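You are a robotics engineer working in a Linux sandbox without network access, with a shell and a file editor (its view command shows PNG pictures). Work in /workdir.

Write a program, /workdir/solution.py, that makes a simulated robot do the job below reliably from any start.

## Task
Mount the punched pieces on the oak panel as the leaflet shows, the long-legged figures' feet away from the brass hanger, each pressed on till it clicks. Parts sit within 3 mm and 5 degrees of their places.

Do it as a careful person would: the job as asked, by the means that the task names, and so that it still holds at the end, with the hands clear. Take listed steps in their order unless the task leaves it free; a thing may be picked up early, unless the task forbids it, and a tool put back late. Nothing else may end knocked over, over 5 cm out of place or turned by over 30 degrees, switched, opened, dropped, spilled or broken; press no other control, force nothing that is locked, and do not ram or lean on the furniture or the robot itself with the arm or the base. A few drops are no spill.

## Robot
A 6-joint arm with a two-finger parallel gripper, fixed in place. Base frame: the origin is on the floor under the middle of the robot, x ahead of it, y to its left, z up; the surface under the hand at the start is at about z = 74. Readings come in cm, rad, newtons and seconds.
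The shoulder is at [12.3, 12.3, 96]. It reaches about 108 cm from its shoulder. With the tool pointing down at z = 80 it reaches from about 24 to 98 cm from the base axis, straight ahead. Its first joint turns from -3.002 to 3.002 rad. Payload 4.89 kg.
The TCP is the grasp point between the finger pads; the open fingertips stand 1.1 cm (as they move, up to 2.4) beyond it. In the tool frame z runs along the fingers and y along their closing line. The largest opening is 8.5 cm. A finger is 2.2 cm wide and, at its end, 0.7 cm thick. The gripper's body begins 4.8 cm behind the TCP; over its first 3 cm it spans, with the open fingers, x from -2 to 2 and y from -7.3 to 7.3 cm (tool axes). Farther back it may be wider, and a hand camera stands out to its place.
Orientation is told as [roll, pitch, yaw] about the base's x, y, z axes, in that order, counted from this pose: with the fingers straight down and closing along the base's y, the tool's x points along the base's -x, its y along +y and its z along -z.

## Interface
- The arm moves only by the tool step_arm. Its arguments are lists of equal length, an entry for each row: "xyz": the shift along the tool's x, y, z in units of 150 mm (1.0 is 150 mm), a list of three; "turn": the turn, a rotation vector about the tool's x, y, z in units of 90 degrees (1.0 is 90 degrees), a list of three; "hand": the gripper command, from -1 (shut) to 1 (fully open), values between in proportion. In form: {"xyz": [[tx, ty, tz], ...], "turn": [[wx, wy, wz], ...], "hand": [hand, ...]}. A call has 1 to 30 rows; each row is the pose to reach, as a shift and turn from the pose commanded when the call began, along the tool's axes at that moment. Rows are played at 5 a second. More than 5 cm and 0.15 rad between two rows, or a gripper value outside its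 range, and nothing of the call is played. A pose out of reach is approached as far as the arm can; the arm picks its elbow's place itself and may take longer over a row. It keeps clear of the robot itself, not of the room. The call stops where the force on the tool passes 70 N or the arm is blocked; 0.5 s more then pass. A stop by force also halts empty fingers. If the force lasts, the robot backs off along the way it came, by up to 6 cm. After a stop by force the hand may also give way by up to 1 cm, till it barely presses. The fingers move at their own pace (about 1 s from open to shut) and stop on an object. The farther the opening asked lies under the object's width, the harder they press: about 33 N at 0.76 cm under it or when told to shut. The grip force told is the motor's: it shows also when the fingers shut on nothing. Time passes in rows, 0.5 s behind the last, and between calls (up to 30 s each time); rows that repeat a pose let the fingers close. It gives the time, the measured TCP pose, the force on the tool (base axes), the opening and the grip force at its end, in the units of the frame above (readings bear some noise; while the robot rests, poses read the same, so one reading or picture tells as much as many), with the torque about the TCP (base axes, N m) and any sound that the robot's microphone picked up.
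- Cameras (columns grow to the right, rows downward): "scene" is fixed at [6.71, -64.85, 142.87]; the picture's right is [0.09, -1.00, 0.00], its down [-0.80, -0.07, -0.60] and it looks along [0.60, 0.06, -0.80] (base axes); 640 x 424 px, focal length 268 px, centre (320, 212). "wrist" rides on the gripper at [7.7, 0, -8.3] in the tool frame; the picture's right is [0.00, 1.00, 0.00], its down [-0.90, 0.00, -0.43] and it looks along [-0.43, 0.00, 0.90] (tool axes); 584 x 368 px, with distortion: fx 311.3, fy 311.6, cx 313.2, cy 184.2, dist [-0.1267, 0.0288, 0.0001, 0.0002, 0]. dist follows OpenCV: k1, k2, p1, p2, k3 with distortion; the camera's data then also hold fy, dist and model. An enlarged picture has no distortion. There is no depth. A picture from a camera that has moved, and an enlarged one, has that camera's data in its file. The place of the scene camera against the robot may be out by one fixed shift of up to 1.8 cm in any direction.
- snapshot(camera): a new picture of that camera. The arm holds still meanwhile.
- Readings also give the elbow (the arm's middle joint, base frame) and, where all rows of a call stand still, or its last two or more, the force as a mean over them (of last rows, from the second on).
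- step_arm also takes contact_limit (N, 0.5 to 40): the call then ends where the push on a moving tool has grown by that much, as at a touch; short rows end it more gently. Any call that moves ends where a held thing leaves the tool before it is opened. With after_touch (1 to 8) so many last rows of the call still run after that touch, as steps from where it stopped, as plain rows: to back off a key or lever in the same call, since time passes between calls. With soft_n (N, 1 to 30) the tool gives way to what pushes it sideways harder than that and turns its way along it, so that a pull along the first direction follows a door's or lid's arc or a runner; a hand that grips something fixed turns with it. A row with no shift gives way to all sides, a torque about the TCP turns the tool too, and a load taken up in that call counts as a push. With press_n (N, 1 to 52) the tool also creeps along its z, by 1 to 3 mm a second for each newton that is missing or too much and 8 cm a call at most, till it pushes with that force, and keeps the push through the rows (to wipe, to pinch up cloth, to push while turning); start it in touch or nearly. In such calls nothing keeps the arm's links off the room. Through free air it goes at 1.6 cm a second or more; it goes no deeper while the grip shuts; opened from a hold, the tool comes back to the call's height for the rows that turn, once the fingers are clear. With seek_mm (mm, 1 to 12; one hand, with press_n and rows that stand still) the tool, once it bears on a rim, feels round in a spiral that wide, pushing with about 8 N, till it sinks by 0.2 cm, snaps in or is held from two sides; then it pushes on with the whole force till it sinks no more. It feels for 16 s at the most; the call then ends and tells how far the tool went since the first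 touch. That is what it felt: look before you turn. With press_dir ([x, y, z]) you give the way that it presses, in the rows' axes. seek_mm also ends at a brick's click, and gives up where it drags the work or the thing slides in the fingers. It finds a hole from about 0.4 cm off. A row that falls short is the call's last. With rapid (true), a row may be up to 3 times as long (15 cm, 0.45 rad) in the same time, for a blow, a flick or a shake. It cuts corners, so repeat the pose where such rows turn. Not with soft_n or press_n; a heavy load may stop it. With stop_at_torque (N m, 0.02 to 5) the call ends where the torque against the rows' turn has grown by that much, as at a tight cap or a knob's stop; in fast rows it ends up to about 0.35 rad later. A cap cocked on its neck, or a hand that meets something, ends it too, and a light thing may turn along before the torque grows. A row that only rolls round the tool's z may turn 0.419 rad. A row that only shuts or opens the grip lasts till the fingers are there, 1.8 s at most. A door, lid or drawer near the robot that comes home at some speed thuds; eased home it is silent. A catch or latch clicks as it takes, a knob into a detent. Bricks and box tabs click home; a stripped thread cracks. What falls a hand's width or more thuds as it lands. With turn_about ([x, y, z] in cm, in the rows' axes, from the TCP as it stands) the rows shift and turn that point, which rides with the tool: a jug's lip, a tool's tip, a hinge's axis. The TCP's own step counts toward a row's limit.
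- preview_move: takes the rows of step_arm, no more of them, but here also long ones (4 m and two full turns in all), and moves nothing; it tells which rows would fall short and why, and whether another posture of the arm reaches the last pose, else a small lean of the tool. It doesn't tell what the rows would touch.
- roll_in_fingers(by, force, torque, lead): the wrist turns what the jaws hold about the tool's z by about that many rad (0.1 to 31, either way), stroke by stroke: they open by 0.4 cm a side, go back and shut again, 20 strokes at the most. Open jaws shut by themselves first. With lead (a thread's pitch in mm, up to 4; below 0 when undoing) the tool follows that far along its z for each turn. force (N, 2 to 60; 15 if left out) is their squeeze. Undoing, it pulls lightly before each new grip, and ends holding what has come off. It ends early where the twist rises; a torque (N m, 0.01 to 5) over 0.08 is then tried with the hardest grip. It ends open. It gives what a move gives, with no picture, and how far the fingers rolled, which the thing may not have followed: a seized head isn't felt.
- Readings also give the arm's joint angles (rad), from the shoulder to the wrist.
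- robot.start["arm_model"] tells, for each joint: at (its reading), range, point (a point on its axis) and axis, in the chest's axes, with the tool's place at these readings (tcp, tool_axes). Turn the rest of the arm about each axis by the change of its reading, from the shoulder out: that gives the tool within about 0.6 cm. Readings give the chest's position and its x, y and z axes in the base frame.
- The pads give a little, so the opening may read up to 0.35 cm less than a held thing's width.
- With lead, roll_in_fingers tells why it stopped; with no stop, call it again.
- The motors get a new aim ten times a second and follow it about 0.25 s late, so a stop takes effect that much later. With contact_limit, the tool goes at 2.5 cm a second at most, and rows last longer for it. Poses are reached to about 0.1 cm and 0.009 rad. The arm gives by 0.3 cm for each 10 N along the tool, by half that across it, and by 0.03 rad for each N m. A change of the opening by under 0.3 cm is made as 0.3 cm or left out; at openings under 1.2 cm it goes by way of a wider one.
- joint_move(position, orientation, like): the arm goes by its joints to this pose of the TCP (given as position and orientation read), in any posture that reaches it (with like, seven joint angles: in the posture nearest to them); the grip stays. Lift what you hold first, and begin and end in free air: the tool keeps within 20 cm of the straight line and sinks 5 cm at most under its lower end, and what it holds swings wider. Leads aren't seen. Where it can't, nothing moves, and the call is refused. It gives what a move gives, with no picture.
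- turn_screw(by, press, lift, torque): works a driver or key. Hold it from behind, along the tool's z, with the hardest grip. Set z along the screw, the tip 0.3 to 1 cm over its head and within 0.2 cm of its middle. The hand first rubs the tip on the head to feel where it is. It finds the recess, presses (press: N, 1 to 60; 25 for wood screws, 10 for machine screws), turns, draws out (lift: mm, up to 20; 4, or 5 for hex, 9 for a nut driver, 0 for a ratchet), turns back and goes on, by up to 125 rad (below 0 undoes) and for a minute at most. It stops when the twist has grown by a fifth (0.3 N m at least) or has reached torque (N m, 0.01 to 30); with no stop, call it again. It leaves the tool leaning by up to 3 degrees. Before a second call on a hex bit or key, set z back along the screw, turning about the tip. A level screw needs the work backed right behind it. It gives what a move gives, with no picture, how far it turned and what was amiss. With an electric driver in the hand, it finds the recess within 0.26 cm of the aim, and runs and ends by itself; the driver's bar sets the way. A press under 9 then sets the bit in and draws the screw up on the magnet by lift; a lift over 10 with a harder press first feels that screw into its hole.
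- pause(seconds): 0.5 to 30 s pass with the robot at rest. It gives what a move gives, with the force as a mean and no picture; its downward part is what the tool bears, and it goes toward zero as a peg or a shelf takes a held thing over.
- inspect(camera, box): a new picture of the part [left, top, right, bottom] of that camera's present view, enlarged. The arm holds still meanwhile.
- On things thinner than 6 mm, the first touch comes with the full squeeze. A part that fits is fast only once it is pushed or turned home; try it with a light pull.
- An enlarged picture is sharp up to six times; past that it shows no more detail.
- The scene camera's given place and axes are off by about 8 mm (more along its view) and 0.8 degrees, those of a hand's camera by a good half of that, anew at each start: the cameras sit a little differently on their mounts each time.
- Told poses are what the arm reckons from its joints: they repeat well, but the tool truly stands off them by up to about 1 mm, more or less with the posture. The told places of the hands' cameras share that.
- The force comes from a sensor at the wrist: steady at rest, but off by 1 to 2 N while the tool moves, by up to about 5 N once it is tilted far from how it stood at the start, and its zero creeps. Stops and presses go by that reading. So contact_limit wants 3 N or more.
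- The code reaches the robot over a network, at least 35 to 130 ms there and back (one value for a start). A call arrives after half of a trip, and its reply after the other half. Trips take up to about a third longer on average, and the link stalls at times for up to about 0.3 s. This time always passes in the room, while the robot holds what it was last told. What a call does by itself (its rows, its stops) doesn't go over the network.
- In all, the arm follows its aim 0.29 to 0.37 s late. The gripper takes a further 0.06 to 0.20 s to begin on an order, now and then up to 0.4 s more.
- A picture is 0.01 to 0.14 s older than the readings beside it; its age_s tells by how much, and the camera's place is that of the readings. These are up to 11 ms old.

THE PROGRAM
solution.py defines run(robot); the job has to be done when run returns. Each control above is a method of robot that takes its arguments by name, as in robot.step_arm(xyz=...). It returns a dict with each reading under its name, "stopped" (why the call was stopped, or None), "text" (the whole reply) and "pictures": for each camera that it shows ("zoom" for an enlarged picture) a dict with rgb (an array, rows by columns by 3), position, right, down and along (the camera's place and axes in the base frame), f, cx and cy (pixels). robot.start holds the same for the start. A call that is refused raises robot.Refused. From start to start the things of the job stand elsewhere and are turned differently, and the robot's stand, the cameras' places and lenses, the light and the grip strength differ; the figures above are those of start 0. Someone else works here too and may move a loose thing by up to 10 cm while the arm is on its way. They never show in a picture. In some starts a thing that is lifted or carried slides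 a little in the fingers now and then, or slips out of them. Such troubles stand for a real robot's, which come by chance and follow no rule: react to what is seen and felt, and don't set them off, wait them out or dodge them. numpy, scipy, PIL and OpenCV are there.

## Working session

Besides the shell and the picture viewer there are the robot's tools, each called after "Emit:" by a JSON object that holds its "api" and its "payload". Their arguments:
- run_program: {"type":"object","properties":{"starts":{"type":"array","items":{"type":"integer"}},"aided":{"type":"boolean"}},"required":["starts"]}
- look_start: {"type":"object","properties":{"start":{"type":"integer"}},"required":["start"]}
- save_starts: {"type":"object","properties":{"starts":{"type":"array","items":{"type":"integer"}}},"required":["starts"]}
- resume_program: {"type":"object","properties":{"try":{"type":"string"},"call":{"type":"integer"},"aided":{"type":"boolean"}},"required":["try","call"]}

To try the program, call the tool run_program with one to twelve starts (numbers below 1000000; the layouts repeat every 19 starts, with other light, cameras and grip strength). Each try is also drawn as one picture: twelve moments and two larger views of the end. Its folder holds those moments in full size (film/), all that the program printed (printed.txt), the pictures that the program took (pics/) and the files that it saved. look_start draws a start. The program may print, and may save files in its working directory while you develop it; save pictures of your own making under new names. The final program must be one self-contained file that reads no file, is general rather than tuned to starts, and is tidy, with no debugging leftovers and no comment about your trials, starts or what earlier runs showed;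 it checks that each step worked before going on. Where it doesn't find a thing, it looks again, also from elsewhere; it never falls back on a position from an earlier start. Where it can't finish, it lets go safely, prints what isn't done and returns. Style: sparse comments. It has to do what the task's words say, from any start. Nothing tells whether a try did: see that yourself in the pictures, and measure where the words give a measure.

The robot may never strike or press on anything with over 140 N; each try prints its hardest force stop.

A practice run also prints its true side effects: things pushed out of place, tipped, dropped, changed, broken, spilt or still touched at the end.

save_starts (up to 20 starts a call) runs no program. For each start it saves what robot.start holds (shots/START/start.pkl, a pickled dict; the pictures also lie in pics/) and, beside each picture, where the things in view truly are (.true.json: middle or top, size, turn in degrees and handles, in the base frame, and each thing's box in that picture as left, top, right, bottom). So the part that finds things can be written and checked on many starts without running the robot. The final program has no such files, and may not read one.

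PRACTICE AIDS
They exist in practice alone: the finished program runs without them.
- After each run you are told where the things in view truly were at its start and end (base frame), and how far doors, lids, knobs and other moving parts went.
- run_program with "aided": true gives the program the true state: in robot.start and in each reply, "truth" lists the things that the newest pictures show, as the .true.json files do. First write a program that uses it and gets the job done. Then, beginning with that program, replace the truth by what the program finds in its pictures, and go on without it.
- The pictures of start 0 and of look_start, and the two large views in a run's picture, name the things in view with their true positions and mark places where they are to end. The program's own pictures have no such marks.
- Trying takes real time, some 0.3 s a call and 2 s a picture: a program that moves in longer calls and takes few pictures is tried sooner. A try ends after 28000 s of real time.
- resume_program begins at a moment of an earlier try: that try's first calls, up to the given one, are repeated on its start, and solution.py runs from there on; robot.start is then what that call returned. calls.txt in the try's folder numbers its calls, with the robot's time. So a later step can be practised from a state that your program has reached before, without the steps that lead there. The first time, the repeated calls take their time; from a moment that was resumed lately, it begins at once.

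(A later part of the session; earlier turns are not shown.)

```bash
cd /workdir; cat src/b_vision.py
```

```text
# ---------------------------------------------------------------- seeing

class View:
    """A picture with its camera's pose; mount corrects the told pose."""

    def __init__(self, picture, mount=np.eye(4)):
        self.picture = picture
        self.rgb = np.float32(picture["rgb"])
        axes = np.array([picture["right"], picture["down"], picture["along"]], float).T
        self.told = pose(picture["position"], Rotation.from_matrix(axes).as_rotvec())
        self.camera = self.told @ mount
        self.clear = np.zeros(self.rgb.shape[:2], np.uint8)
        self.clear[2:-2, 2:-2] = 1

    def project(self, points):
        p = self.picture
        q = apply(inv(self.camera), points)
        depth = np.maximum(q[..., 2], 0.2 * np.linalg.norm(q, axis=-1))
        x, y = q[..., 0] / depth, q[..., 1] / depth
        k1, k2, p1, p2, k3 = p.get("dist", np.zeros(5))
        r = x * x + y * y
        s = np.maximum(1 + r * (k1 + r * (k2 + r * k3)), 0.5)
        u = (x * s + 2 * p1 * x * y + p2 * (r + 2 * x * x)) * p["f"] + p["cx"] - 0.5
        v = (y * s + p1 * (r + 2 * y * y) + 2 * p2 * x * y) * p.get("fy", p["f"]) + p["cy"] - 0.5
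        return np.float32(np.clip(np.stack([u, v], -1), -9000, 9000))

    def cover(self, corners):
        cv2.fillConvexPoly(self.clear, cv2.convexHull(np.int32(self.project(corners).round())), 0)

    def sample(self, points):
        """Colours at a 2-D array of points, and whether each one is in sight."""
        at = self.project(points)
        return cv2.remap(self.rgb, at, None, cv2.INTER_LINEAR), cv2.remap(self.clear, at, None, cv2.INTER_NEAREST) > 0


def yarn_strength(rgb, yarn):
    r, g, b = np.moveaxis(rgb, -1, 0)
    if yarn == "red":
        return np.maximum(r - 1.7 * np.maximum(g, b), 0) / 70
    if yarn == "yellow":
        return np.maximum(np.minimum(r, g) - 1.8 * b, 0) / 60
    return np.maximum(2 * rgb.min(-1) - rgb.max(-1), 0) / 170


def is_teal(rgb):
    r, g, b = np.moveaxis(rgb, -1, 0)
    return (g > 1.25 * r + 3) & (b > 1.2 * r + 3) & (b < 1.22 * g)


def is_oak(rgb):
    r, g, b = np.moveaxis(rgb, -1, 0)
    return (r > 1.1 * g) & (r < 1.65 * g) & (g > 1.2 * b) & (g < 2.4 * b) & (r > 50)


def peaks(image, seen, template, turns, count, floor):
    """The best matches of a turning template: (score, offset from the middle in px, angle)."""
    size = int(np.hypot(*template.shape)) | 1
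    middle = (np.array(template.shape[::-1]) - 1) / 2
    image = np.float32(np.where(seen, image, template.mean()))
    best, angles = np.full(image.shape, -1.0), np.zeros(image.shape)
    for angle in turns:
        R = level((0, 0, 0), angle)[:2, :2]
        warp = np.c_[R, size // 2 - R @ middle]
        mask = cv2.warpAffine(np.ones_like(template), warp, (size, size), flags=cv2.INTER_NEAREST)
        kernel = cv2.warpAffine(template, warp, (size, size), borderMode=cv2.BORDER_REPLICATE)
        mask /= mask.sum()
        kernel -= (kernel * mask).sum()
        kernel *= mask / np.sqrt((kernel ** 2 * mask).sum())
        match, mean, square = (cv2.filter2D(a, -1, k, borderType=cv2.BORDER_CONSTANT)
                               for a, k in ((image, kernel), (image, mask), (image ** 2, mask)))
        score = match / np.sqrt(np.maximum(square - mean ** 2, 0) + 0.01)
        angles[score > best] = angle
        best = np.maximum(best, score)
    found = []
    while len(found) < count and best.max() > floor:
        row, col = np.unravel_index(best.argmax(), best.shape)
        found.append((best[row, col], np.array([col, row]) - np.array(best.shape[::-1]) // 2, angles[row, col]))
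        spot = ((float(col), float(row)), (1.3 * template.shape[1], 1.0 * template.shape[0]),
                np.degrees(angles[row, col]))
        cv2.fillConvexPoly(best, np.int32(cv2.boxPoints(spot)), -1)
    return found


def snap_piece(view, kind, guesses, reach):
    """Of several rough poses, each slid within reach, the one that shows the pattern best."""
    step = 0.12
    template = blur(kind.pattern(kind.face(step)), 1.0)
    template -= template.mean()
    ones = np.ones_like(template)
    area = grid(kind.length / 2 + reach[0], kind.width / 2 + reach[1], step)
    best = (-1.0, guesses[0])
    for guess in guesses:
        rgb, seen = view.sample(apply(guess, area))
        seen = np.float32(seen)
        image = blur(kind.shade(rgb) * seen, 0.5) / (blur(seen, 0.5) + 1e-3) * seen
        n, t, i, ii, it = (cv2.matchTemplate(a, k, cv2.TM_CCORR) for a, k in (
            (seen, ones), (seen, template), (image, ones), (image ** 2, ones), (image, template)))
        n = np.maximum(n, 1)
        score = (it - i * t / n) / np.sqrt((np.maximum(ii - i * i / n, 0) + 0.01 * n) * (template ** 2).sum())
        row, col = np.unravel_index(score.argmax(), score.shape)
        if score[row, col] > best[0]:
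            x, y = (np.array([col, row]) - np.array(score.shape[::-1]) // 2) * step
            best = (score[row, col], guess @ shift(x, y))
    return best


def fit_piece(view, kind, guess):
    """Aligns the pattern in all six freedoms: (pose, correlation, share of the face in sight)."""
    step = 0.06
    face = kind.face(step)
    pattern = kind.pattern(face)
    x, y = face[..., 0], face[..., 1]
    T, match, share = guess, 0.0, 0.0
    for sigma in (2.5, 2.5, 2.0, 2.0) + (1.5,) * 6:
        rgb, seen = view.sample(apply(T, face))
        share = seen.mean()
        eye = apply(inv(T), view.camera[:3, 3])
        if share < 0.3 or eye[2] < 3:
            return guess, 0.0, share
        norm = blur(seen, sigma) + 1e-4
        softness = 0.6 * np.linalg.norm(eye) / view.picture["f"] / step
        image = blur(kind.shade(rgb) * seen, sigma) / norm
        model = blur(blur(pattern, softness) * seen, sigma) / norm
        use = seen & (norm > 0.8)
        gy, gx = np.gradient(model, step)
        gz = (gx * (x - eye[0]) + gy * (y - eye[1])) / eye[2]
        light = np.stack([model, model * x, model * y, 1 + 0 * x, x, y], -1)
        gain = np.linalg.lstsq(light[use], image[use], rcond=None)[0]
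        if gain[0] < 0.1:
            return guess, 0.0, share
        expected = light @ gain
        if np.linalg.norm(eye) < 21:
            # So near, the hand's shadow lies on the piece.
            image /= np.clip(blur(abs(image) * use, 7) / (blur(abs(expected) * use, 7) + 1e-6), 0.65, 1.4)
        error = (image - expected)[use] / gain[0]
        match = 1 / np.sqrt(1 + error.var() / model[use].var())
        J = np.dstack([-np.stack([gx, gy, gz, gz * y, -gz * x, gy * x - gx * y], -1), light])[use]
        weighted = J.T / (1 + (error / 0.25) ** 2)
        damping = np.diag([1, 1, 1, 20, 20, 20] + [1e-3] * 6)
        change = np.linalg.solve(weighted @ J + damping, weighted @ error)
        T = T @ pose(change[:3], change[3:6])
    if np.average(yarn_strength(rgb, kind.yarn), weights=pattern * seen + 1e-9) < 0.25:
        match = 0.0
    return T, match, share


def track_piece(view, kind, guesses, reach):
    score, T = snap_piece(view, kind, guesses, reach)
    return fit_piece(view, kind, T) if score > 0.33 else (T, 0.0, 0.0)


def track_either_way(view, kind, guesses, reach):
    ways = (np.eye(4), HALF_TURN) if kind.directed else (np.eye(4),)
    return max((track_piece(view, kind, [T @ way for T in guesses], reach) for way in ways), key=lambda fit: fit[1])


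def find_pieces(view, kind, centre, radius, ground):
    """The pieces of a kind that lie face up around centre: [(pose, quality)]."""
    step = 0.3
    plane = shift(centre[0], centre[1], ground + kind.height + 0.5)
    half = radius + kind.length / 2
    rgb, seen = view.sample(apply(plane, grid(step * int(half / step), step * int(half / step), step / 3)))
    image = blur(yarn_strength(rgb, kind.yarn) * seen, 3)[::3, ::3]
    outline = kind.face(step, 0.0 if kind.directed else 0.7)[-1, -1]
    template = blur(kind.pattern(grid(outline[0], outline[1], step / 3)), 3)[::3, ::3]
    turns = np.arange(0, 2 * np.pi if kind.directed else np.pi, 1.1 / kind.length)
    eye = view.camera[:3, 3]
    found = []
    for _, offset, angle in peaks(image, seen[::3, ::3], template, turns, len(kind.places) + 4, 0.5):
        spot = apply(plane, (*(offset * step), 0))
        rise = (eye - spot) / (eye - spot)[2]
        guesses = [level(spot + rise * z, angle + skew / kind.length) @ pitched(slope)
                   for z in (-0.5, 1.2, 2.9) for slope in ticks(0.21, 0.07) for skew in (-0.7, 0, 0.7)]
        T, match, share = track_either_way(view, kind, guesses, (2.5, 0.8))
        if match > 0.88 and share > 0.6 and tilt_of(T) < 0.9 and -2 < T[2, 3] - ground - kind.height < 7:
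            found.append((T, match * share))
    return found


def stray_mask(view, kind):
    """Where the uncovered part of the picture shows black felt or this kind's yarn."""
    rgb = blur(view.rgb, 0.6)
    green = rgb[is_teal(rgb), 1]
    light = np.median(green) if len(green) > 5000 else 150
    felt = (rgb[..., 1] < 0.6 * light) & (np.ptp(rgb, axis=-1) < 0.17 * light)
    if not kind.directed:
        felt |= yarn_strength(rgb, kind.yarn) > 0.4
    felt = cv2.morphologyEx(np.uint8(felt), cv2.MORPH_CLOSE, np.ones((5, 5))) & view.clear
    outlines = cv2.findContours(felt, cv2.RETR_EXTERNAL, cv2.CHAIN_APPROX_SIMPLE)[0]
    filled = cv2.fillPoly(felt.copy(), outlines, 1) & ~is_oak(rgb) | felt
    return cv2.morphologyEx(filled & view.clear, cv2.MORPH_OPEN, np.ones((5, 5)))


def find_strays(view, kind, mat):
    """Rough poses of the middles of dark things on or near the mat that may be such a piece."""
    step = 0.25
    area = apply(mat @ shift(z=kind.width / 2), grid(*(MAT_HALF + 9), step))
    mask = cv2.remap(stray_mask(view, kind), view.project(area), None, cv2.INTER_NEAREST)
    count, labels = cv2.connectedComponents(cv2.morphologyEx(mask, cv2.MORPH_OPEN, np.ones((4, 4))))
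    strays = []
    for points in (area[labels == label] for label in range(1, count)):
        if 0.25 < len(points) * step ** 2 / (kind.length * kind.height) < 5:
            centre, size, angle = cv2.minAreaRect(np.float32(points[:, :2]))
            strays.append(level((*centre, points[0, 2]), np.radians(angle + 90 * (size[0] < size[1]))))
    return strays


def fit_outline(views, kind, guesses, spread):
    """The pose, near one of the guesses, in which the piece fills its outlines in the views; or None."""
    masks = [stray_mask(view, kind) for view in views]
    layers = [np.float32(np.dstack([mask, view.clear - mask, 1 + 0 * mask])) for mask, view in zip(masks, views)]
    sums = [layer.cumsum(1) - layer / 2 for layer in layers]

    def enclosed(T, corners):
        """Pixels of felt, of background and in all within a box's outlines."""
        total = np.zeros(3)
        for view, table in zip(views, sums):
            hull = cv2.convexHull(view.project(apply(T, corners)))
            edges = np.roll(hull, -1, 0) - hull
            at = np.float32(hull + edges * np.linspace(0.01, 0.99, 50)[:, None])
            total += abs(edges[:, 0, 1] @ cv2.remap(table, at, None, cv2.INTER_LINEAR, None, cv2.BORDER_REPLICATE).mean(1))
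        return total

    def refine(guess):
        def moved(v):
            v = v * spread
            return shift(*centre + v[:3]) @ pose(turn=v[3:]) @ shift(*-centre) @ guess

        def cost(v):
            felt, background, _ = enclosed(moved(v), corners)
            return background - felt + 5 * v @ v

        centre = (guess @ kind.middle)[:3, 3]
        v = np.zeros(6)
        for size in (1.0, -0.5, 0.2):
            v = minimize(cost, v, method="Nelder-Mead",
                         options={"initial_simplex": v + size * np.eye(7, 6), "xatol": 0.02, "fatol": 1}).x
        return cost(v), moved(v)

    outward = np.sign(kind.corners() - kind.corners().mean(0))
    corners = kind.corners() + 0.05 * outward
    T = min(map(refine, guesses), key=lambda fit: fit[0])[1]
    # Outlines tell the roll only roughly: a piece that seems to lie nearly flat is taken to do so.
    roll = wrap(4 * np.arctan2(T[2, 1], T[2, 2])) / 4
    if abs(roll) < 0.25 and abs(T[2, 0]) < 0.8:
        T = T @ kind.middle @ rolled(-roll) @ inv(kind.middle)
    inside = enclosed(T, corners)
    around = enclosed(T, corners + 0.6 * outward) - inside
    print("outline", fmt(T @ kind.middle), inside / inside[2], around / around[2])  #D
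    fits = inside[0] > 0.4 * inside[2] and inside[1] < 0.2 * inside[0] and around[0] < 0.25 * around[2]
    return T if fits else None


def face_about(views, kind, T):
    """Of the two poses with the same outline, the one whose face is where the yarn shows."""
    def evidence(P):
        face = kind.face(0.1)
        total = 0.0
        for view in views:
            eye = apply(inv(P), view.camera[:3, 3])
            rgb, seen = view.sample(apply(P, face))
            yarn = yarn_strength(rgb, kind.yarn) > (0.55 if kind.directed else 0.2)
            total += max(0, eye[2] / np.linalg.norm(eye) - 0.1) * np.mean((yarn - 0.06) * seen)
        print("evidence", total)  #D
        return total
    return max((T, T @ kind.side(2)[0]), key=evidence)


def find_mat(views):
    """The mat's frame from all the teal that the views show, or None."""
    step = 0.5
    area = apply(shift(z=MAT_TOP), grid(140, 140, step))
    teal = np.zeros(area.shape[:2], np.uint8)
    for view in views:
        rgb, seen = view.sample(area)
        teal |= is_teal(rgb) & seen
    teal = cv2.morphologyEx(teal, cv2.MORPH_OPEN, np.ones((3, 3)))
    count, labels, stats, centres = cv2.connectedComponentsWithStats(teal)
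    if count < 2:
        return None
    sizes = stats[:, cv2.CC_STAT_AREA] * step ** 2
    largest = 1 + sizes[1:].argmax()
    parts = [k for k in range(1, count)
             if sizes[k] > 150 and np.linalg.norm(centres[k] - centres[largest]) * step < 80]
    if not parts:
        return None
    centre, size, angle = cv2.minAreaRect(np.float32(area[np.isin(labels, parts)][:, :2]))
    mat = level((*centre, MAT_TOP), np.radians(angle + (90 if size[0] > size[1] else 0)))
    return mat if mat[:2, 0] @ mat[:2, 3] > 0 else mat @ HALF_TURN


def find_panel(view, centre, radius, ground):
    """The panel's rough pose, either way round, from its oak rim; or None."""
    step = 0.5
    plane = shift(centre[0], centre[1], ground + PANEL_FLOOR + RIM_HEIGHT)
    rgb, seen = view.sample(apply(plane, grid(radius + 18, radius + 18, step)))
    outside = (abs(grid(*(PANEL_HALF + 2.5), step)[..., :2]) - PANEL_HALF).max(-1)
    template = blur(np.where(outside > 0, 0, np.where(outside > -RIM_WIDTH, 1, 0.5)), 1)
    image = blur(np.where(is_oak(rgb), 1, np.where(is_teal(rgb), 0, 0.3)), 1)
    for _, offset, angle in peaks(image, seen, template, np.arange(0, np.pi, 0.04), 1, 0.45):
        return plane @ level((*(offset * step), -RIM_HEIGHT), angle)
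    return None


def hanger_side(view, panel):
    """Above zero if the brass hanger shows at the panel's +x end, below zero if at the other."""
    def brass(end):
        shares = []
        for z in (-1.4, -0.7, 0.0):
            rgb, seen = view.sample(apply(end @ shift(PANEL_HALF[0] + 1.3, 0, z), grid(0.9, 1.4, 0.1)))
            shares.append(np.mean((yarn_strength(rgb, "yellow") > 0.2) & seen))
        return max(shares)
    return brass(panel) - brass(panel @ HALF_TURN)


def panel_marks(view, panel, mounted, reach):
    """Sightings of mounted pieces, pegs and outline: rows of (ray, point and direction of a line)."""
    marks = []
    to_camera = inv(view.camera) @ panel

    def note(found, point, direction):
        ray = apply(to_camera, found)
        marks.append(np.r_[ray / np.linalg.norm(ray), point, direction])

    clear = view.clear.copy()
    for kind, place in sorted(mounted, key=lambda piece: -piece[0].height):
        T, match, share = track_piece(view, kind, [panel @ place], (reach, reach))
        if match > 0.85 and share > 0.45:
            for point in ((-2, 0, 0), (2, 0, 0)):
                for direction in ((1, 0, 0), (0, 1, 0)):
                    note(apply(inv(panel) @ T, point), apply(place, point), direction)
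        view.cover(apply(panel @ place, kind.corners()))

    patch = grid(reach + 0.35, reach + 0.35, 0.04)
    for peg in PEGS:
        rgb, seen = view.sample(apply(panel, peg + patch))
        rgb = blur(rgb, 1.2)
        if seen.all() and is_oak(rgb).mean() > 0.6:
            blue = rgb[..., 2] / (rgb[..., 0] + 5)
            brass = np.clip((np.median(blue) - blue - 0.06) / 0.08, 0, 1) * (rgb[..., 0] < 2.2 * rgb[..., 1])
            core = patch.reshape(-1, 3)[blur(brass, 4).argmax()]
            brass *= np.linalg.norm(patch - core, axis=-1) < 0.55
            if 0.08 < brass.sum() * 0.04 ** 2 < 0.6:
                found = peg + np.average(patch.reshape(-1, 3), 0, brass.ravel())
                note(found, peg, (1, 0, 0))
                note(found, peg, (0, 1, 0))

    eye = apply(inv(panel), view.camera[:3, 3])
    across = grid(reach + 0.3, 0.3, 0.04)
    for axis, side in itertools.product((0, 1), (-1, 1)):
        out, along = np.eye(3)[axis] * side, np.eye(3)[1 - axis]
        z = RIM_HEIGHT if eye @ out < PANEL_HALF[axis] else -PANEL_FLOOR
        for s in ticks(PANEL_HALF[1 - axis] - 0.8, 1.25):
            if axis == 0 and abs(s) < 3:
                continue
            point = out * PANEL_HALF[axis] + along * s + (0, 0, z)
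            rgb, seen = view.sample(apply(panel, point + across[..., :1] * out + across[..., 1:2] * along))
            line = blur(rgb, 1.0).mean(0)
            fall = -np.gradient(line[:, 0] - line[:, 2])
            k = 6 + fall[6:-6].argmax()
            if seen.all() and is_oak(line[k - 6]) and is_teal(line[k + 6]) and fall[k] > 0:
                weight = np.maximum(fall[k - 5:k + 6] - 0.5 * fall[k], 0)
                note(point + out * np.average(across[0, k - 5:k + 6, 0], weights=weight), point, along)
    view.clear = clear
    return np.reshape(marks, (-1, 9))


def mark_errors(marks, camera, panel):
    """How far each sighting passes from its line, in cm."""
    T = inv(panel) @ camera
    normal = np.cross(marks[:, :3] @ T[:3, :3].T, marks[:, 6:])
    return ((marks[:, 3:6] - T[:3, 3]) * normal).sum(1) / np.linalg.norm(normal, axis=1)


def fit_panel(views, panel, mounted, mount, reaches, calibrate=False):
    """Refines the panel's pose and, to calibrate, the camera's mount: (panel, mount, support)."""
    spread = np.array([2, 2, 0.3, 0.3, 0.003, 0.003] + [0.5] * 3 + [0.01] * 3 if calibrate else [2, 2, 0.02, 0.3])
    support = 0
    for reach in reaches:
        marks = [panel_marks(view, panel, mounted, reach) for view in views]

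        def unpack(v):
            v = np.r_[v * spread, np.zeros(12 - len(v))]
            return panel @ pose(v[:3], (v[4], v[5], v[3])), mount @ pose(v[6:9], v[9:])

        def errors(v):
            T, M = unpack(v)
            return np.concatenate([mark_errors(m, view.told @ M, T) / 0.04 for m, view in zip(marks, views)] + [v])

        best = least_squares(errors, 0 * spread, loss="soft_l1").x
        panel, mount = unpack(least_squares(errors, best, loss="cauchy").x)
        for view in views:
            view.camera = view.told @ mount
        good = [m[abs(mark_errors(m, view.camera, panel)) < 0.15] for m, view in zip(marks, views)]
        support = min(g[:, 6:8].sum(0).min() * (len(g) > 0.6 * len(m)) for g, m in zip(good, marks))
    return panel, mount, support
```

```bash
cd /workdir; cat src/c_arm.py; cat src/dev.py; cat src/xd.py; cat build.sh
```

```text
# ---------------------------------------------------------------- moving

class Failed(Exception):
    pass


class Arm:
    SHOULDER = np.array([6.0, 0.0, 96.0])
    SIDESTEP, STRETCH, WRIST, HAND = 13.4, 81.0, 10.0, 24.2
    TWIST_LIMIT = 3.02
    GIVE = 0.028

    def __init__(self, robot):
        self.robot = robot
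        self.opening = 8.5
        self.clicks = 0
        self.read(robot.start)

    def read(self, reply):
        turn = Rotation.from_euler("xyz", reply["orientation"]).as_rotvec()
        self.tool = pose(reply["position"], turn) @ DOWN
        self.gap = reply["finger_gap"]
        self.force = np.array(reply.get("mean force", reply["wrist_force"]))
        self.clicks += any(sound in reply["text"] for sound in ("snap", "click"))
        return not reply["stopped"] and "out of reach" not in reply["text"]

    def heading(self, point):
        x, y = point[:2] - self.SHOULDER[:2]
        return np.arctan2(y, x) - np.arcsin(min(1, self.SIDESTEP / np.hypot(x, y)))

    def twist(self, tool):
        """About how far the last joint is turned from the middle of its range."""
        return wrap(yaw_of(tool @ DOWN) - self.heading(apply(tool, (0, 0, -self.HAND))))

    def reaches(self, tool):
        wrist = apply(tool, (0, 0, -self.HAND))
        plane = level(self.SHOULDER, self.heading(wrist))
        out, _, up = apply(inv(plane), wrist)
        lean = np.arctan2(tool[:3, 2] @ plane[:3, 0], -tool[2, 2])
        span = np.hypot(out - self.WRIST * np.cos(lean), up - self.WRIST * np.sin(lean))
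        return out > 15 and span < self.STRETCH and abs(self.twist(tool)) < self.TWIST_LIMIT

    def play(self, path, **options):
        """Runs through the poses; False if the arm was stopped or fell short."""
        for start in range(0, len(path), 30):
            rows = [inv(self.tool) @ T for T in path[start:start + 30]]
            reply = self.robot.step_arm(xyz=[(row[:3, 3] / 15).tolist() for row in rows],
                                        turn=[(turn_of(row) / (np.pi / 2)).tolist() for row in rows],
                                        hand=[float(np.clip(self.opening / 4.25 - 1, -1, 1))] * len(rows), **options)
            if not self.read(reply):
                return False
        return True

    def line(self, start, goal, step=3.5):
        """Poses along a straight line that keep the last joint within its range."""
        def parts(tool):
            upright = tool @ DOWN
            yaw = self.heading(apply(tool, (0, 0, -self.HAND))) + self.twist(tool)
            return np.r_[tool[:3, 3], turn_of(upright @ level((0, 0, 0), -yaw)), yaw]

        a, b = parts(start), parts(goal)
        rows = 1 + int(max(np.linalg.norm((b - a)[:3]) / step, np.linalg.norm((b - a)[3:]) / 0.125))
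        return [pose(v[:3], v[3:6]) @ level((0, 0, 0), v[6]) @ DOWN for v in np.linspace(a, b, rows + 1)[1:]]

    def move(self, *goals, step=3.5, rest=2):
        path = []
        for start, goal in zip((self.tool,) + goals, goals):
            path += self.line(start, goal, step)
        return self.play(path + path[-1:] * rest)

    def travel(self, goal, height):
        """Goes to the goal, crossing over at no less than the height."""
        def raised(tool):
            return [shift(z=height - tool[2, 3]) @ tool] if tool[2, 3] < height - 0.3 else []
        return self.move(*raised(self.tool), *raised(goal), goal)

    def settle(self, goal):
        for _ in range(4):
            error = inv(self.tool) @ goal
            if abs(error[:2, 3]).max() < 0.06 and abs(turn_of(error)[2]) < 0.0055:
                break
            self.move(goal, rest=1)

    def feel(self, goal, limit, step=0.4):
        """Goes slowly toward the goal; False if it touches something first."""
        return self.play(self.line(self.tool, goal, step), contact_limit=limit)

    def press(self, force, rows, **options):
        return self.play([self.tool] * rows, press_n=force, press_dir=(-self.tool[2, :3]).tolist(), **options)

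    def ease(self):
        """Takes back the push that the arm's give has stored."""
        if self.force[2] > 4:
            self.move(shift(z=self.GIVE * self.force[2]) @ self.tool, rest=0)

    def grip(self, opening, rows=4):
        self.opening = opening
        self.play([self.tool] * rows)




import time as _time, pickle as _pickle
class _Log:
    def __init__(s, r): s.r=r; s.start=r.start; s.Refused=r.Refused; s.n=0; s.pics=[]; s.last=r.start
    def __getattr__(s, name):
        def call(**kw):
            d=getattr(s.r,name)(**kw); s.n+=1
            if 'position' in d:
                s.last=d
                opts={k:v for k,v in kw.items() if k not in('xyz','turn','hand')}
                known=('clock','position','orientation','wrist_force','mean force','torque','finger_','joint','elbow','chest')
                extra=[l.replace('the force on the tool changed by as much as was asked; the commanded pose now lies on the row\'s line, as far along as the tool got','touch') for l in d['text'].split('\n') if not l.startswith(known)]
                print(f"  #{s.n} t{d['clock']} n{len(kw.get('xyz',[]))} {opts or ''} p{d['position']} o{d['orientation']} F{d.get('mean force',d['wrist_force'])} T{d['torque']} g{d['finger_gap']}/{d['finger_force']}",*extra)
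            else:
                print(f'  #{s.n} {name} pic{len(s.pics)}'); s.pics.append((s.n,list(d['pictures'].values())[0],s.last['position'],s.last['orientation'],s.last['finger_gap'],d.get('truth')))
            return d
        return call
np.set_printoptions(precision=2,suppress=True,linewidth=200)
def fmt(T): return None if T is None else f"{T[:3,3]} yaw{np.degrees(yaw_of(T)):.1f} rp{np.degrees(turn_of(level((0,0,0),-yaw_of(T))@T))[:2]}"
_run=run
def run(robot):
    r=_Log(robot); t=_time.time()
    import io,contextlib
    buf=io.StringIO()
    try:
        with contextlib.redirect_stdout(buf): _run(r)
    finally:
        txt=buf.getvalue(); open('log.txt','w').write(txt)
        print(*[l for l in txt.split('\n') if l.startswith(('Stopped','Not mounted','All twelve'))],'tries',txt.count('====='),'snaps',txt.count('heard: snap'),'lay',txt.count('\nlay'))
        print('real',round(_time.time()-t),'cpu',round(_time.process_time()),'pics',len(r.pics))
        _pickle.dump([(n,{k:v for k,v in p.items() if k!='rgb'},*rest) for n,p,*rest in r.pics],open('pics.pkl','wb'))

# practice only: lets go of the piece on the way now and then, to exercise the recovery
_carry=Job.carry
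_rng=None
def _drop_carry(self,T):
    global _rng
    if _rng is None: _rng=np.random.default_rng(int(abs(self.mount[0,3])*1e5)); self.dropped=[]
    arm=self.arm; kind,in_hand=self.held
    if self.over_panel(T) and apart(T,arm.tool)>5 and len(self.mounted) not in self.dropped:
        self.dropped.append(len(self.mounted))
        if _rng.random()<0.55:
            goal=T@inv(in_hand); f=_rng.uniform(.15,1.0)
            up=shift(z=self.panel[2,3]+HOVER+kind.height-T[2,3])@goal
            start=shift(z=up[2,3]-arm.tool[2,3])@arm.tool
            path=arm.line(start,up,1.0); at=path[int(f*len(path))]
            if self.intrusion(at@rolled(.8),5)+self.intrusion(at@rolled(-.8),5)==0:
                roll=_rng.choice((-1,1))*_rng.uniform(.3,.95)
                at=shift(z=1.5*abs(roll))@at@rolled(roll)
            if arm.reaches(at):
                arm.move(start,at)
                print('DROP',round(f,2),fmt(at@in_hand))
                arm.grip(8.5,3); arm.move(shift(z=3)@at); arm.grip(1.3,3)
                return False
    return _carry(self,T)
Job.carry=_drop_carry
cd /workdir
if [ "$1" = final ]; then cat src/a_model.py src/b_vision.py src/c_arm.py src/d_job.py | grep -v '#D$' > solution.py
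else cat src/a_model.py src/b_vision.py src/c_arm.py src/d_job.py $1 src/dev.py > solution.py; fi
python3 -c "import runpy;runpy.run_path('solution.py')"
```

```bash
cd /workdir; sed -n 1,330p src/d_job.py
```

```text
# ---------------------------------------------------------------- the job

HOVER = 4.2
SLANT, MAX_LEAN = np.pi / 4, 0.95


class Job:
    def __init__(self, robot):
        self.robot = robot
        self.arm = Arm(robot)
        self.mount = np.eye(4)
        self.ground = MAT_TOP
        self.mat = self.panel = None
        self.loose = []
        self.mounted = []
        self.held = None

    # -------- looking

    def look(self):
        view = View(self.robot.snapshot(camera="wrist")["pictures"]["wrist"], self.mount)
        for corners in hand_boxes(self.arm.gap):
            view.cover(apply(self.arm.tool, corners))
        return view

    def look_at(self, spot, distance, twist=0.0, lean=0.25):
        point = np.r_[spot[:2], self.ground + 2]
        back = DOWN @ shift(*-(CAMERA + SIGHT * distance))
        for pitch in np.arange(lean, -0.7, -0.05):
            tool = level(point, self.arm.heading(point)) @ pitched(pitch) @ level((0, 0, 0), twist) @ back
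            if self.arm.reaches(tool) and self.intrusion(tool, 8.5) == 0:
                if not self.held:
                    self.arm.opening = 8.5
                self.arm.travel(tool, self.ceiling() + 2)
                break
        return self.look()

    def find_workplace(self):
        """Finds the mat and the panel roughly, by the fixed camera or else by the hand's."""
        def views():
            yield View(self.robot.start["pictures"]["scene"])
            for angle in (-0.4, -1.0, 0.2, 0.8, -1.5):
                self.arm.travel(level((0, 0, 115), angle) @ shift(50) @ DOWN, 115)
                yield View(self.robot.snapshot(camera="scene")["pictures"]["scene"])
                yield self.look()

        seen = []
        for view in views():
            seen.append(view)
            self.mat = find_mat(seen)
            if self.mat is not None:
                self.panel = find_panel(view, self.mat[:2, 3], 30, self.ground)
                if self.panel is not None:
                    return
        raise Failed("the mat with the oak panel was not found")

    def locate_panel(self):
        """Finds the panel anew from above, with its hanger."""
        near = level(self.panel[:3, 3], self.arm.heading(self.panel[:3, 3]))
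        for x, y, twist in ((0, 0, 0), (6, 0, 0), (0, 10, 0.8), (0, -10, -0.8), (-8, 0, 0), (0, 22, 0), (0, -22, 0)):
            view = self.look_at(apply(near, (x + 6 * bool(self.held), y, 0)), 33, twist, 0.4)
            if self.held:
                view.cover(apply(self.arm.tool @ self.held[1], self.held[0].corners(0.2)))
            rough = find_panel(view, apply(near, (x, y, 0)), 16, self.ground)
            if rough is None:
                continue
            panel, _, support = fit_panel([view], rough, [], self.mount, (1.5, 0.8, 0.4))
            side = hanger_side(view, panel)
            print("locate", fmt(rough), fmt(panel), support, side)  #D
            if support >= 6 and abs(side) > 0.25:
                self.panel = panel if side > 0 else panel @ HALF_TURN
                return view
        raise Failed("the oak panel with its hanger was not found")

    def calibrate(self):
        """Measures the camera's mount and the panel together, from several sides."""
        for _ in range(3):
            views = [self.locate_panel()]
            views += [self.look_at(self.panel[:2, 3], 21, twist, lean)
                      for twist, lean in ((1.6, 0), (0, -0.1), (-1.6, 0))]
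            panel, mount, support = fit_panel(views, self.panel, [], self.mount, (1.5, 0.8, 0.35), calibrate=True)
            print("calibrate", fmt(panel), fmt(mount), support)  #D
            if support >= 12:
                self.panel, self.mount, self.ground = panel, mount, panel[2, 3] - PANEL_FLOOR
                return views[0]
        raise Failed("the panel could not be measured")

    def note_pieces(self, view, kinds, centre, radius):
        def same(kind, A, B):
            return clearance(A[:3, 3], B, box(*np.outer((kind.length, kind.width, 2), (-0.7, 0.7)))) < 0

        for kind in kinds:
            for T, quality in find_pieces(view, kind, centre, radius, self.ground):
                if any(k is kind and same(kind, T, self.panel @ place) for k, place in self.mounted):
                    continue
                twins = [p for p in self.loose if p.kind is kind and same(kind, T, p.pose)]
                if not twins:
                    self.loose.append(Piece(kind, T, quality))
                elif quality > twins[0].quality:
                    twins[0].pose, twins[0].quality = T, quality

    def survey(self, first):
        """Looks over the whole mat for the pieces and for the mat's own edges."""
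        views = [first]
        self.note_pieces(first, KINDS, self.panel[:2, 3], 24)
        for y in (-20, -38, 20, 38):
            spot = apply(self.mat, (-1, y, 0))
            views.append(self.look_at(spot, 35))
            self.note_pieces(views[-1], KINDS, spot, 25)
        mat = find_mat(views)
        print("mat", fmt(self.mat), fmt(mat))  #D
        if mat is not None and apart(mat, self.mat) < 8:
            self.mat = mat
        for p in self.loose: print("loose", p.kind.name, fmt(p.pose), round(p.quality, 2))  #D

    def without_known(self, view):
        for kind, T in self.pieces():
            view.cover(apply(T, kind.corners(0.25)))
        return view

    def examine(self, kind, stray):
        """Looks at a dark thing from three sides, and notes it if it is a piece, however it lies."""
        views = [self.look_at(stray[:3, 3], 26, twist, 0.0) for twist in (-2.1, 0, 2.1)]
        for view in views:
            self.note_pieces(view, KINDS, stray[:3, 3], 8)
        views = [self.without_known(view) for view in views]
        sightings = [(apart(T, stray), T, view) for view in views for T in find_strays(view, kind, self.mat)]
        for distance, T, view in sorted(sightings, key=lambda sighting: sighting[0])[:3]:
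            sight = view.camera[:3, 3] - T[:3, 3]
            rests = [(z, rolled(a)) for z in (0, 2.2) for a in (0, np.pi / 2)]
            rests.append(((kind.length - kind.width) / 2, pitched(np.pi / 2)))
            guesses = [shift(*sight * z / sight[2]) @ T @ turn @ inv(kind.middle) for z, turn in rests]
            found = fit_outline(views, kind, guesses, (1, 1, 1, 0.2, 0.2, 0.2)) if distance < 10 else None
            if found is not None and -1.5 < apply(found, kind.corners())[:, 2].min() - self.ground < 5.5:
                self.loose.append(Piece(kind, face_about(views, kind, found), 2.0))
                return

    def search(self, kind, near):
        """The next loose piece of this kind. If one is missing, looks around near and then all over the mat."""
        def known():
            return [p for p in self.loose if p.kind is kind]

        def missing():
            return len(known()) < len(self.vacant(kind))

        spots = [(apply(self.mat, (x, y, 0)), twist)
                 for x, twist in ((0, 0.0), (13, 0.0), (-13, 0.7)) for y in ticks(44, 22)]
        spots.sort(key=lambda spot: np.linalg.norm(spot[0][:2] - near[:2]))
        examined = []
        for spot, twist in [(near, 0.0)] + spots:
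            if not missing():
                break
            view = self.look_at(spot, 30, twist)
            self.note_pieces(view, [kind], spot, 24)
            for stray in find_strays(self.without_known(view), kind, self.mat):
                if missing() and all(apart(stray, other) > 3 for other in examined):
                    print("stray", fmt(stray))  #D
                    examined.append(stray)
                    self.examine(kind, stray)
            for p in known(): print("known", fmt(p.pose), round(p.quality, 2))  #D
        if not known():
            raise Failed(f"a {kind.name} was not found")
        return max(known(), key=lambda p: p.quality + self.over_panel(p.pose))

    # -------- planning

    def over_panel(self, T):
        return bool((abs(apply(inv(self.panel), T[:3, 3])[:2]) < PANEL_HALF + 2).all())

    def vacant(self, kind):
        return [place for place in kind.places if not any(place is taken for _, taken in self.mounted)]

    def pieces(self):
        return [(kind, self.panel @ place) for kind, place in self.mounted] + [(p.kind, p.pose) for p in self.loose]

    def obstacles(self):
        x, y = PANEL_HALF
        boxes = [box((-x, x), (-y, y), (-9, RIM_HEIGHT)), box((x, x + 2.3), (-1.6, 1.6), (-9, 0))]
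        return [(self.panel, corners) for corners in boxes] + [(T, kind.corners()) for kind, T in self.pieces()]

    def ceiling(self):
        """A height at which the empty hand passes over everything."""
        return 6 + max([self.ground + 4] + [apply(T, kind.corners())[:, 2].max() for kind, T in self.pieces()])

    def intrusion(self, tool, gap):
        """How far the hand reaches into the room behind the mat where the leaflet leans."""
        x, y, z = apply(inv(self.mat) @ tool, hand_outline(gap)).T
        return max(0.0, np.minimum(x - MAT_HALF[0] - 2 - 0.5 * np.minimum(z, 27), np.minimum(36 - abs(y), 29 - z)).max())

    def seats(self, kind, in_hand):
        """The vacant places that the arm can serve with this hold: [(place, the piece's pose on the panel)]."""
        def fits(target):
            tool = self.panel @ target @ inv(in_hand)
            return (self.arm.reaches(shift(z=HOVER) @ tool) and self.intrusion(tool, kind.width) == 0
                    and abs(self.arm.twist(tool)) < self.arm.TWIST_LIMIT - 0.03)

        return [(place, target) for place in self.vacant(kind)
                for target in ([place] if kind.directed else [place, place @ HALF_TURN]) if fits(target)]

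    def crowding(self, tool, gap, things):
        """A cost for how closely the hand comes to things in this pose."""
        points = apply(tool, hand_outline(gap))
        gaps = [clearance(points, *thing).min() for thing in things if apart(thing[0], tool) < 32]
        gaps.append(points[:, 2].min() - self.ground + MAT_THICKNESS)
        return sum(8 * max(0, 0.2 - gap) for gap in gaps) + 3 * self.intrusion(tool, gap)

    def room(self, kind, T, things):
        """How far a piece in this pose would be from the nearest thing, seen from above."""
        points = apply(T @ kind.middle, kind.face(0.5, 0.4).reshape(-1, 3))
        return min(clearance(points * (1, 1, 0) + (0, 0, apply(frame, corners)[:, 2].mean()), frame, corners).min()
                   for frame, corners in things)

    def plan_grasp(self, kind, T):
        """The best (tool pose in the piece's frame, opening).

        A piece that lies face up is taken upright if possible. Any other is taken at a slant, so that it
        can be stood on its end, and from there be laid on its back.
        """
        arm, things = self.arm, self.obstacles()
        face_up, standing = tilt_of(T) < 0.8, abs(T[2, 0]) > 0.8
        # A border is held off its middle, so that the camera sees one of its ends.
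        usual = 1.8 if kind.length > 15 and face_up else 0.0
        offsets = (1.8, 2.8, 3.8, 5.5, 7) if usual else (0, -1, 1, -2, 2, -3, 3)
        slanting = [(SLANT, 0, 0, 0)]
        upright = [(0, 0, skew, short) for short in (0, 0.4) for skew in (0, -0.07, 0.07, -0.14, 0.14)]
        leaning = [(pitch, roll, 0, 0) for pitch in ticks(0.8, 0.1) for roll in ticks(0.45, 0.05)]
        best = (np.inf, None, None)
        for styles in (upright, leaning) if face_up else (slanting, upright, leaning):
            for quarter, flip, offset, style in itertools.product(range(1 if face_up else 4), (0, np.pi), offsets, styles):
                cost = 0.25 * (offset - usual) ** 2
                cost += 2 * (standing and quarter > 0) if styles is slanting else np.abs(style) @ (4, 12, 8, 4)
                if cost > best[0]:
                    continue
                hold, opening = kind.hold(quarter, flip, offset, *style)
                tool = T @ hold
                if tilt_of(tool @ DOWN) > MAX_LEAN or not all(
                        arm.reaches(P) for P in (shift(z=6) @ tool, tool, tool @ shift(z=-7))):
                    continue
                cost += self.crowding(tool, opening, things) + 0.3 * abs(arm.twist(tool))
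                if cost < best[0] and face_up and (
                        styles is leaning or not self.seats(kind, inv(kind.hold(0, flip, offset)[0]))):
                    cost += 3
                if cost < best[0]:
                    best = (cost, hold, opening)
                    _why = np.round((cost, quarter, flip, offset, *style, self.intrusion(tool, opening)), 2)  #D
            if best[0] < (4 if face_up else 1.5):
                break
        if best[1] is None:
            raise Failed(f"a {kind.name} lies out of reach")
        print("plan", *_why)  #D
        return best[1:]

    def free_spot(self, kind, in_hand):
        """A pose on the mat for the held piece, face up if the hold allows, from which it can be taken again."""
        arm, things = self.arm, self.obstacles()
        turns = [np.eye(4), pitched(np.pi / 2), pitched(-np.pi / 2)] + [rolled(q * np.pi / 2) for q in (1, 2, 3)]
        rest = min(turns, key=lambda turn: max(tilt_of(turn @ inv(in_hand) @ DOWN), MAX_LEAN)) @ inv(kind.middle)
        rest = shift(z=self.ground - MAT_TOP - apply(rest, kind.corners())[:, 2].min()) @ rest
        face_up = tilt_of(rest) < 0.1
        quarter = max(range(4), key=lambda q: round((rest @ kind.side(q)[0])[2, 2]))
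        again = [kind.hold(quarter, flip, pitch=0 if face_up else SLANT) for flip in (0, np.pi)]
        again = [(hold, opening) for hold, opening in again if tilt_of(rest @ hold @ DOWN) < MAX_LEAN]

        def handling(tool, gap):
            near = all(arm.reaches(shift(z=z) @ tool) for z in (0, 9)) and abs(arm.twist(tool)) < 2.9
            return self.crowding(tool, gap, things) if near else np.inf

        best = (np.inf, None)
        for x, y, yaw in itertools.product(ticks(14, 2), ticks(42, 2), np.arange(8) * np.pi / 4):
            T = self.mat @ level((x, y, 0), yaw) @ rest
            tool = T @ inv(in_hand)
            edge = (MAT_HALF - abs(apply(inv(self.mat) @ T, kind.corners())[:, :2])).min()
            cost = 0.03 * apart(tool, arm.tool) + 0.3 * abs(arm.twist(tool) - arm.twist(arm.tool))
            cost += 0.2 * max(0, 8 - edge) + (kind.directed and face_up) * 2 * abs(abs(arm.twist(T @ DOWN)) - 1.2)
            if edge < 0.5 or cost > best[0]:
                continue
            room = self.room(kind, T, things)
            cost += 3 * max(0, 3 - room)
            if room < 0.3 or cost > best[0]:
                continue
            cost += handling(tool, arm.gap + 0.8) + min(handling(T @ hold, opening) for hold, opening in again)
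            if cost < best[0]:
                best = (cost, T)
        if best[1] is None:
            raise Failed(f"there is no room on the mat for a {kind.name}")
        print("lay", fmt(best[1]), round(best[0], 2))  #D
        return best[1]

    # -------- handling

    def holding(self):
        return self.held is not None and self.arm.gap > self.held[0].span(self.held[1]) - 0.5

    def let_go(self):
        arm = self.arm
        arm.ease()
        arm.grip(max(arm.gap, self.held[0].span(self.held[1])) + 0.8, 2)
        arm.move(arm.tool @ shift(z=-3), shift(z=4) @ arm.tool @ shift(z=-3))
        self.held = None

    def sight(self, kind, T):
        """The exact pose of a piece that is expected at T, from close by; None if it is not there."""
        view = self.look()
        eye = apply(inv(T), view.camera[:3, 3])
        if eye[2] > 0.5 * np.linalg.norm(eye):
            guesses = [T @ level((0, 0, 0), a) for a in ticks(0.1, 0.05)]
            seen, match, share = track_either_way(view, kind, guesses, (kind.length / 3, 1.2))
            print("see", fmt(seen), round(match, 3), round(share, 2))  #D
            if match > 0.88 and share > 0.6:
                return seen
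        if tilt_of(T) > 0.3:
            return fit_outline([self.without_known(view)], kind, [T], (0.7, 0.7, 0.03, 0.01, 0.01, 0.1))
        return None

    def drag_clear(self, kind, T):
        """Draws a hemmed-in piece into the open with the fingertips on its top."""
        arm, things = self.arm, self.obstacles()
        top = max((T @ kind.side(quarter)[0] for quarter in range(4)), key=lambda side: side[2, 2])
        ways = [shift(3 * np.cos(a), 3 * np.sin(a)) for a in yaw_of(top) + np.arange(8) * np.pi / 4]
        way = max(ways, key=lambda way: self.room(kind, way @ T, things) - 0.1 * apart(way @ T, self.mat))
        tools = [level(top[:3, 3] + 0.15 * way[:3, 3], yaw_of(top) + a) @ shift(z=fingertip(2)) @ DOWN
                 for a in (np.pi / 2, -np.pi / 2)]
        tool = min(tools, key=lambda P: abs(arm.twist(P)))
        print("drag", fmt(way))  #D
        arm.opening = 2.0
        arm.travel(shift(z=3) @ tool, self.ceiling())
        if not arm.feel(shift(z=-1) @ tool, 4, 0.25):
            arm.press(6, 3)
            arm.feel(way @ arm.tool, 7, 0.3)
        arm.move(shift(z=6) @ arm.tool)
```

```bash
cd /workdir; sed -n 331,800p src/d_job.py
```

```text
    def pick(self, piece):
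        """Takes up a loose piece; False if it is not there any more or does not stay in the fingers."""
        arm, kind, T = self.arm, piece.kind, piece.pose
        ceiling = self.ceiling()
        self.loose.remove(piece)
        planned = None
        for _ in range(6):
            if planned is None:
                hold, arm.opening = self.plan_grasp(kind, T)
                planned, height = T, 7.0
                arm.travel(T @ hold @ shift(z=-height), ceiling)
            else:
                height = 3.2
                arm.move(T @ hold @ shift(z=-height))
            T = self.sight(kind, T)
            if T is None:
                return False
            if apart(T, planned) > 0.7 or T[:3, 0] @ planned[:3, 0] < 0.98 or not arm.reaches(T @ hold):
                planned = None
            elif height < 7:
                break
        else:
            return False
        if not arm.feel(T @ hold, 5) and (inv(arm.tool) @ T @ hold)[2, 3] > 0.4:
            arm.move(arm.tool @ shift(z=-4))
            if abs(T[2, 0]) < 0.8:
                self.drag_clear(kind, T)
            return False
        if 0.17 < abs(hold[2, 1]) < 0.985 and arm.force[2] < 5:
            # Leaning sideways, the upper finger gets a hold only with the lower one right down on the mat.
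            arm.feel(shift(z=-0.4) @ arm.tool, 3, 0.1)
        arm.grip(kind.span(hold) - 1, 3)
        self.held = (kind, inv(arm.tool) @ T)
        if not self.holding() or arm.gap > kind.span(hold) + 0.5:
            self.let_go()
            return False
        return True

    def measure_hold(self, view):
        """Sees how the piece sits in the fingers now."""
        kind, in_hand = self.held
        tool = self.arm.tool
        slope = np.arctan2(-in_hand[0, 2], -in_hand[2, 2])
        way = np.eye(4) if in_hand[0, 0] < 0 else HALF_TURN
        pinch = apply(inv(in_hand), (0, 0, fingertip(kind.width)))
        guesses = [tool @ in_hand] + [
            tool @ shift(z=fingertip(kind.width)) @ pitched(slope + a) @ DOWN @ way @ shift(-pinch[0], 0, z - pinch[2])
            for a in ticks(0.42, 0.06) for z in ticks(0.9, 0.3)]
        T, match, share = track_piece(view, kind, guesses, (0.8 if kind.length > 15 else 2.2, 0.2))
        print("held", fmt(DOWN @ inv(tool) @ T), "was", fmt(DOWN @ in_hand), round(match, 3), round(share, 2))  #D
        if match < 0.82:
            return False
        self.held = (kind, inv(tool) @ T)
        view.cover(apply(T, kind.corners(0.1)))
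        return True

    def carry(self, T):
        """Brings the held piece to the height of passage over pose T."""
        kind, in_hand = self.held

        def passing(tool):
            return shift(z=self.panel[2, 3] + HOVER - apply(tool @ in_hand, kind.corners())[:, 2].min()) @ tool

        goal = passing(T @ inv(in_hand))
        return self.arm.travel(goal, max(goal[2, 3], passing(self.arm.tool)[2, 3])) and self.holding()

    def set_down(self):
        """Sets the held piece on a free part of the mat, to take it afresh from there."""
        arm, kind = self.arm, self.held[0]
        T = self.free_spot(*self.held)
        if not self.carry(T):
            return
        if tilt_of(T) < 0.1:
            self.measure_hold(self.look())
        tool = T @ inv(self.held[1])
        if arm.feel(shift(z=0.8) @ tool, 4):
            arm.feel(shift(z=-1) @ tool, 4, 0.15)
        if self.holding():
            self.let_go()
            self.loose.append(Piece(kind, T, 2.0))

    def press_home(self, forces):
        arm = self.arm
        for force in forces:
            if not arm.clicks:
                arm.press(force, 8)
        return arm.clicks > 0

    def insert(self):
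        """Sets the held piece on its pegs and presses it on; gives its seat, or None if it is not on."""
        arm, kind = self.arm, self.held[0]
        chosen, misses = None, 0
        for _ in range(7):
            seats = self.seats(*self.held)
            if not seats:
                return None
            if chosen is None or not any(np.allclose(chosen[1], target) for _, target in seats):
                chosen = min(seats, key=lambda seat: 0.02 * apart(self.panel @ seat[1], arm.tool) + abs(
                    arm.twist(self.panel @ seat[1] @ inv(self.held[1])) - arm.twist(arm.tool)))
            target = chosen[1]
            if not self.carry(self.panel @ target):
                return None
            view = self.look()
            if not self.measure_hold(view) or not self.hold_is_fit():
                return None
            panel, _, support = fit_panel([view], self.panel, self.mounted, self.mount, (0.6, 0.35))
            print("panel", fmt(inv(self.panel) @ panel), support)  #D
            if support < 4 or apart(panel, self.panel) > 0.6:
                self.locate_panel()
                continue
            self.panel = panel
            seat = panel @ target @ inv(self.held[1])
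            if apart(seat, arm.tool) > 0.1 or np.linalg.norm(turn_of(inv(seat) @ arm.tool)) > 0.015:
                arm.move(shift(z=HOVER - 0.3) @ seat, rest=1)
            arm.clicks = 0
            if arm.feel(shift(z=1.0) @ seat, 4):
                arm.settle(shift(z=1.0) @ seat)
                print("near", fmt(inv(panel @ target) @ arm.tool @ self.held[1]))  #D
                arm.feel(shift(z=-0.2) @ seat, 4, 0.12)
            if not self.holding():
                return None
            print("touch", fmt(inv(panel @ target) @ arm.tool @ self.held[1]))  #D
            if misses > 1 and 0.47 < arm.tool[2, 3] - seat[2, 3] < 0.9:
                arm.press(12, 4, seek_mm=3)
            if arm.clicks or arm.tool[2, 3] - seat[2, 3] <= 0.47:
                self.press_home((22, 28))
                self.let_go()
                return chosen
            arm.move(shift(z=HOVER) @ seat)
            misses += 1
            if misses == 4:
                break
        return None

    def hold_is_fit(self):
        """Whether the fingers sit so that the piece can go onto its pegs between its neighbours."""
        kind, in_hand = self.held
        tips = apply(inv(in_hand), box((-1.1, 1.1), (0,), (fingertip(kind.width),)))
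        return (tilt_of(DOWN @ in_hand) < 0.25 and abs(tips[:, 0].mean()) < kind.peg + 0.3
                and 0.3 < -tips[:, 2].min() < kind.grip_depth + 0.45)

    def seated(self, kind, target):
        """The piece's pose against its place, as seen now; None if it does not lie there."""
        T, match, _ = track_piece(self.look(), kind, [self.panel @ target], (0.6, 0.4))
        error = inv(self.panel @ target) @ T
        print("seated", fmt(error), round(match, 3), self.arm.clicks)  #D
        return error if match > 0.8 and np.hypot(*error[:2, 3]) < 0.3 and abs(yaw_of(error)) < 0.07 else None

    def finish(self, kind, place, target):
        """Checks the piece on its place and, if it has not clicked, presses on it with the fingertips."""
        arm = self.arm
        error = self.seated(kind, target)
        if error is None and arm.clicks:
            self.locate_panel()
            error = self.seated(kind, target)
        if error is not None and not arm.clicks:
            arm.opening = 0.0
            for x in (0, -kind.peg, kind.peg):
                tool = self.panel @ target @ shift(x, 0, fingertip(0)) @ DOWN
                tool = min((tool, tool @ HALF_TURN), key=lambda P: abs(arm.twist(P) - 0.3 * arm.twist(arm.tool)))
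                arm.travel(shift(z=3) @ tool, tool[2, 3] + 3)
                arm.feel(shift(z=-0.2) @ tool, 4, 0.3)
                self.press_home((32,))
                arm.move(shift(z=7) @ tool)
                if arm.clicks:
                    break
            arm.grip(kind.width + 1)
            error = self.seated(kind, target)
        if error is not None and (arm.clicks or error[2, 3] < 0.08):
            self.mounted.append((kind, place))
            return True
        return False

    def mount_one(self, kind):
        last_seen = self.arm.tool
        for _ in range(24):
            print("=====", kind.name, len(self.mounted))  #D
            piece = self.search(kind, last_seen[:3, 3])
            last_seen = piece.pose
            if not self.pick(piece):
                continue
            seat = self.insert() if tilt_of(DOWN @ self.held[1]) < 0.05 else None
            if seat and self.finish(kind, *seat):
                return
            if self.holding():
                self.set_down()
            if self.holding():
                raise Failed(f"a {kind.name} could not be carried on")
            self.held, last_seen = None, self.arm.tool
        raise Failed(f"a {kind.name} did not go on in several tries")

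    def work(self):
        self.find_workplace()
        self.survey(self.calibrate())
        for kind in KINDS:
            while self.vacant(kind):
                self.mount_one(kind)

    def withdraw(self):
        arm = self.arm
        if self.holding():
            arm.feel(shift(z=self.ground - arm.tool[2, 3]) @ arm.tool, 4)
            self.let_go()
        arm.move(shift(z=max(0, self.ground + 20 - arm.tool[2, 3])) @ arm.tool)


def run(robot):
    job = Job(robot)
    try:
        job.work()
    except (Failed, robot.Refused) as trouble:
        print(f"Stopped: {trouble}.")
    job.withdraw()
    missing = [f"{len(job.vacant(kind))} x {kind.name}" for kind in KINDS if job.vacant(kind)]
    print(f"Not mounted: {', '.join(missing)}." if missing else "All twelve pieces are mounted.")
```

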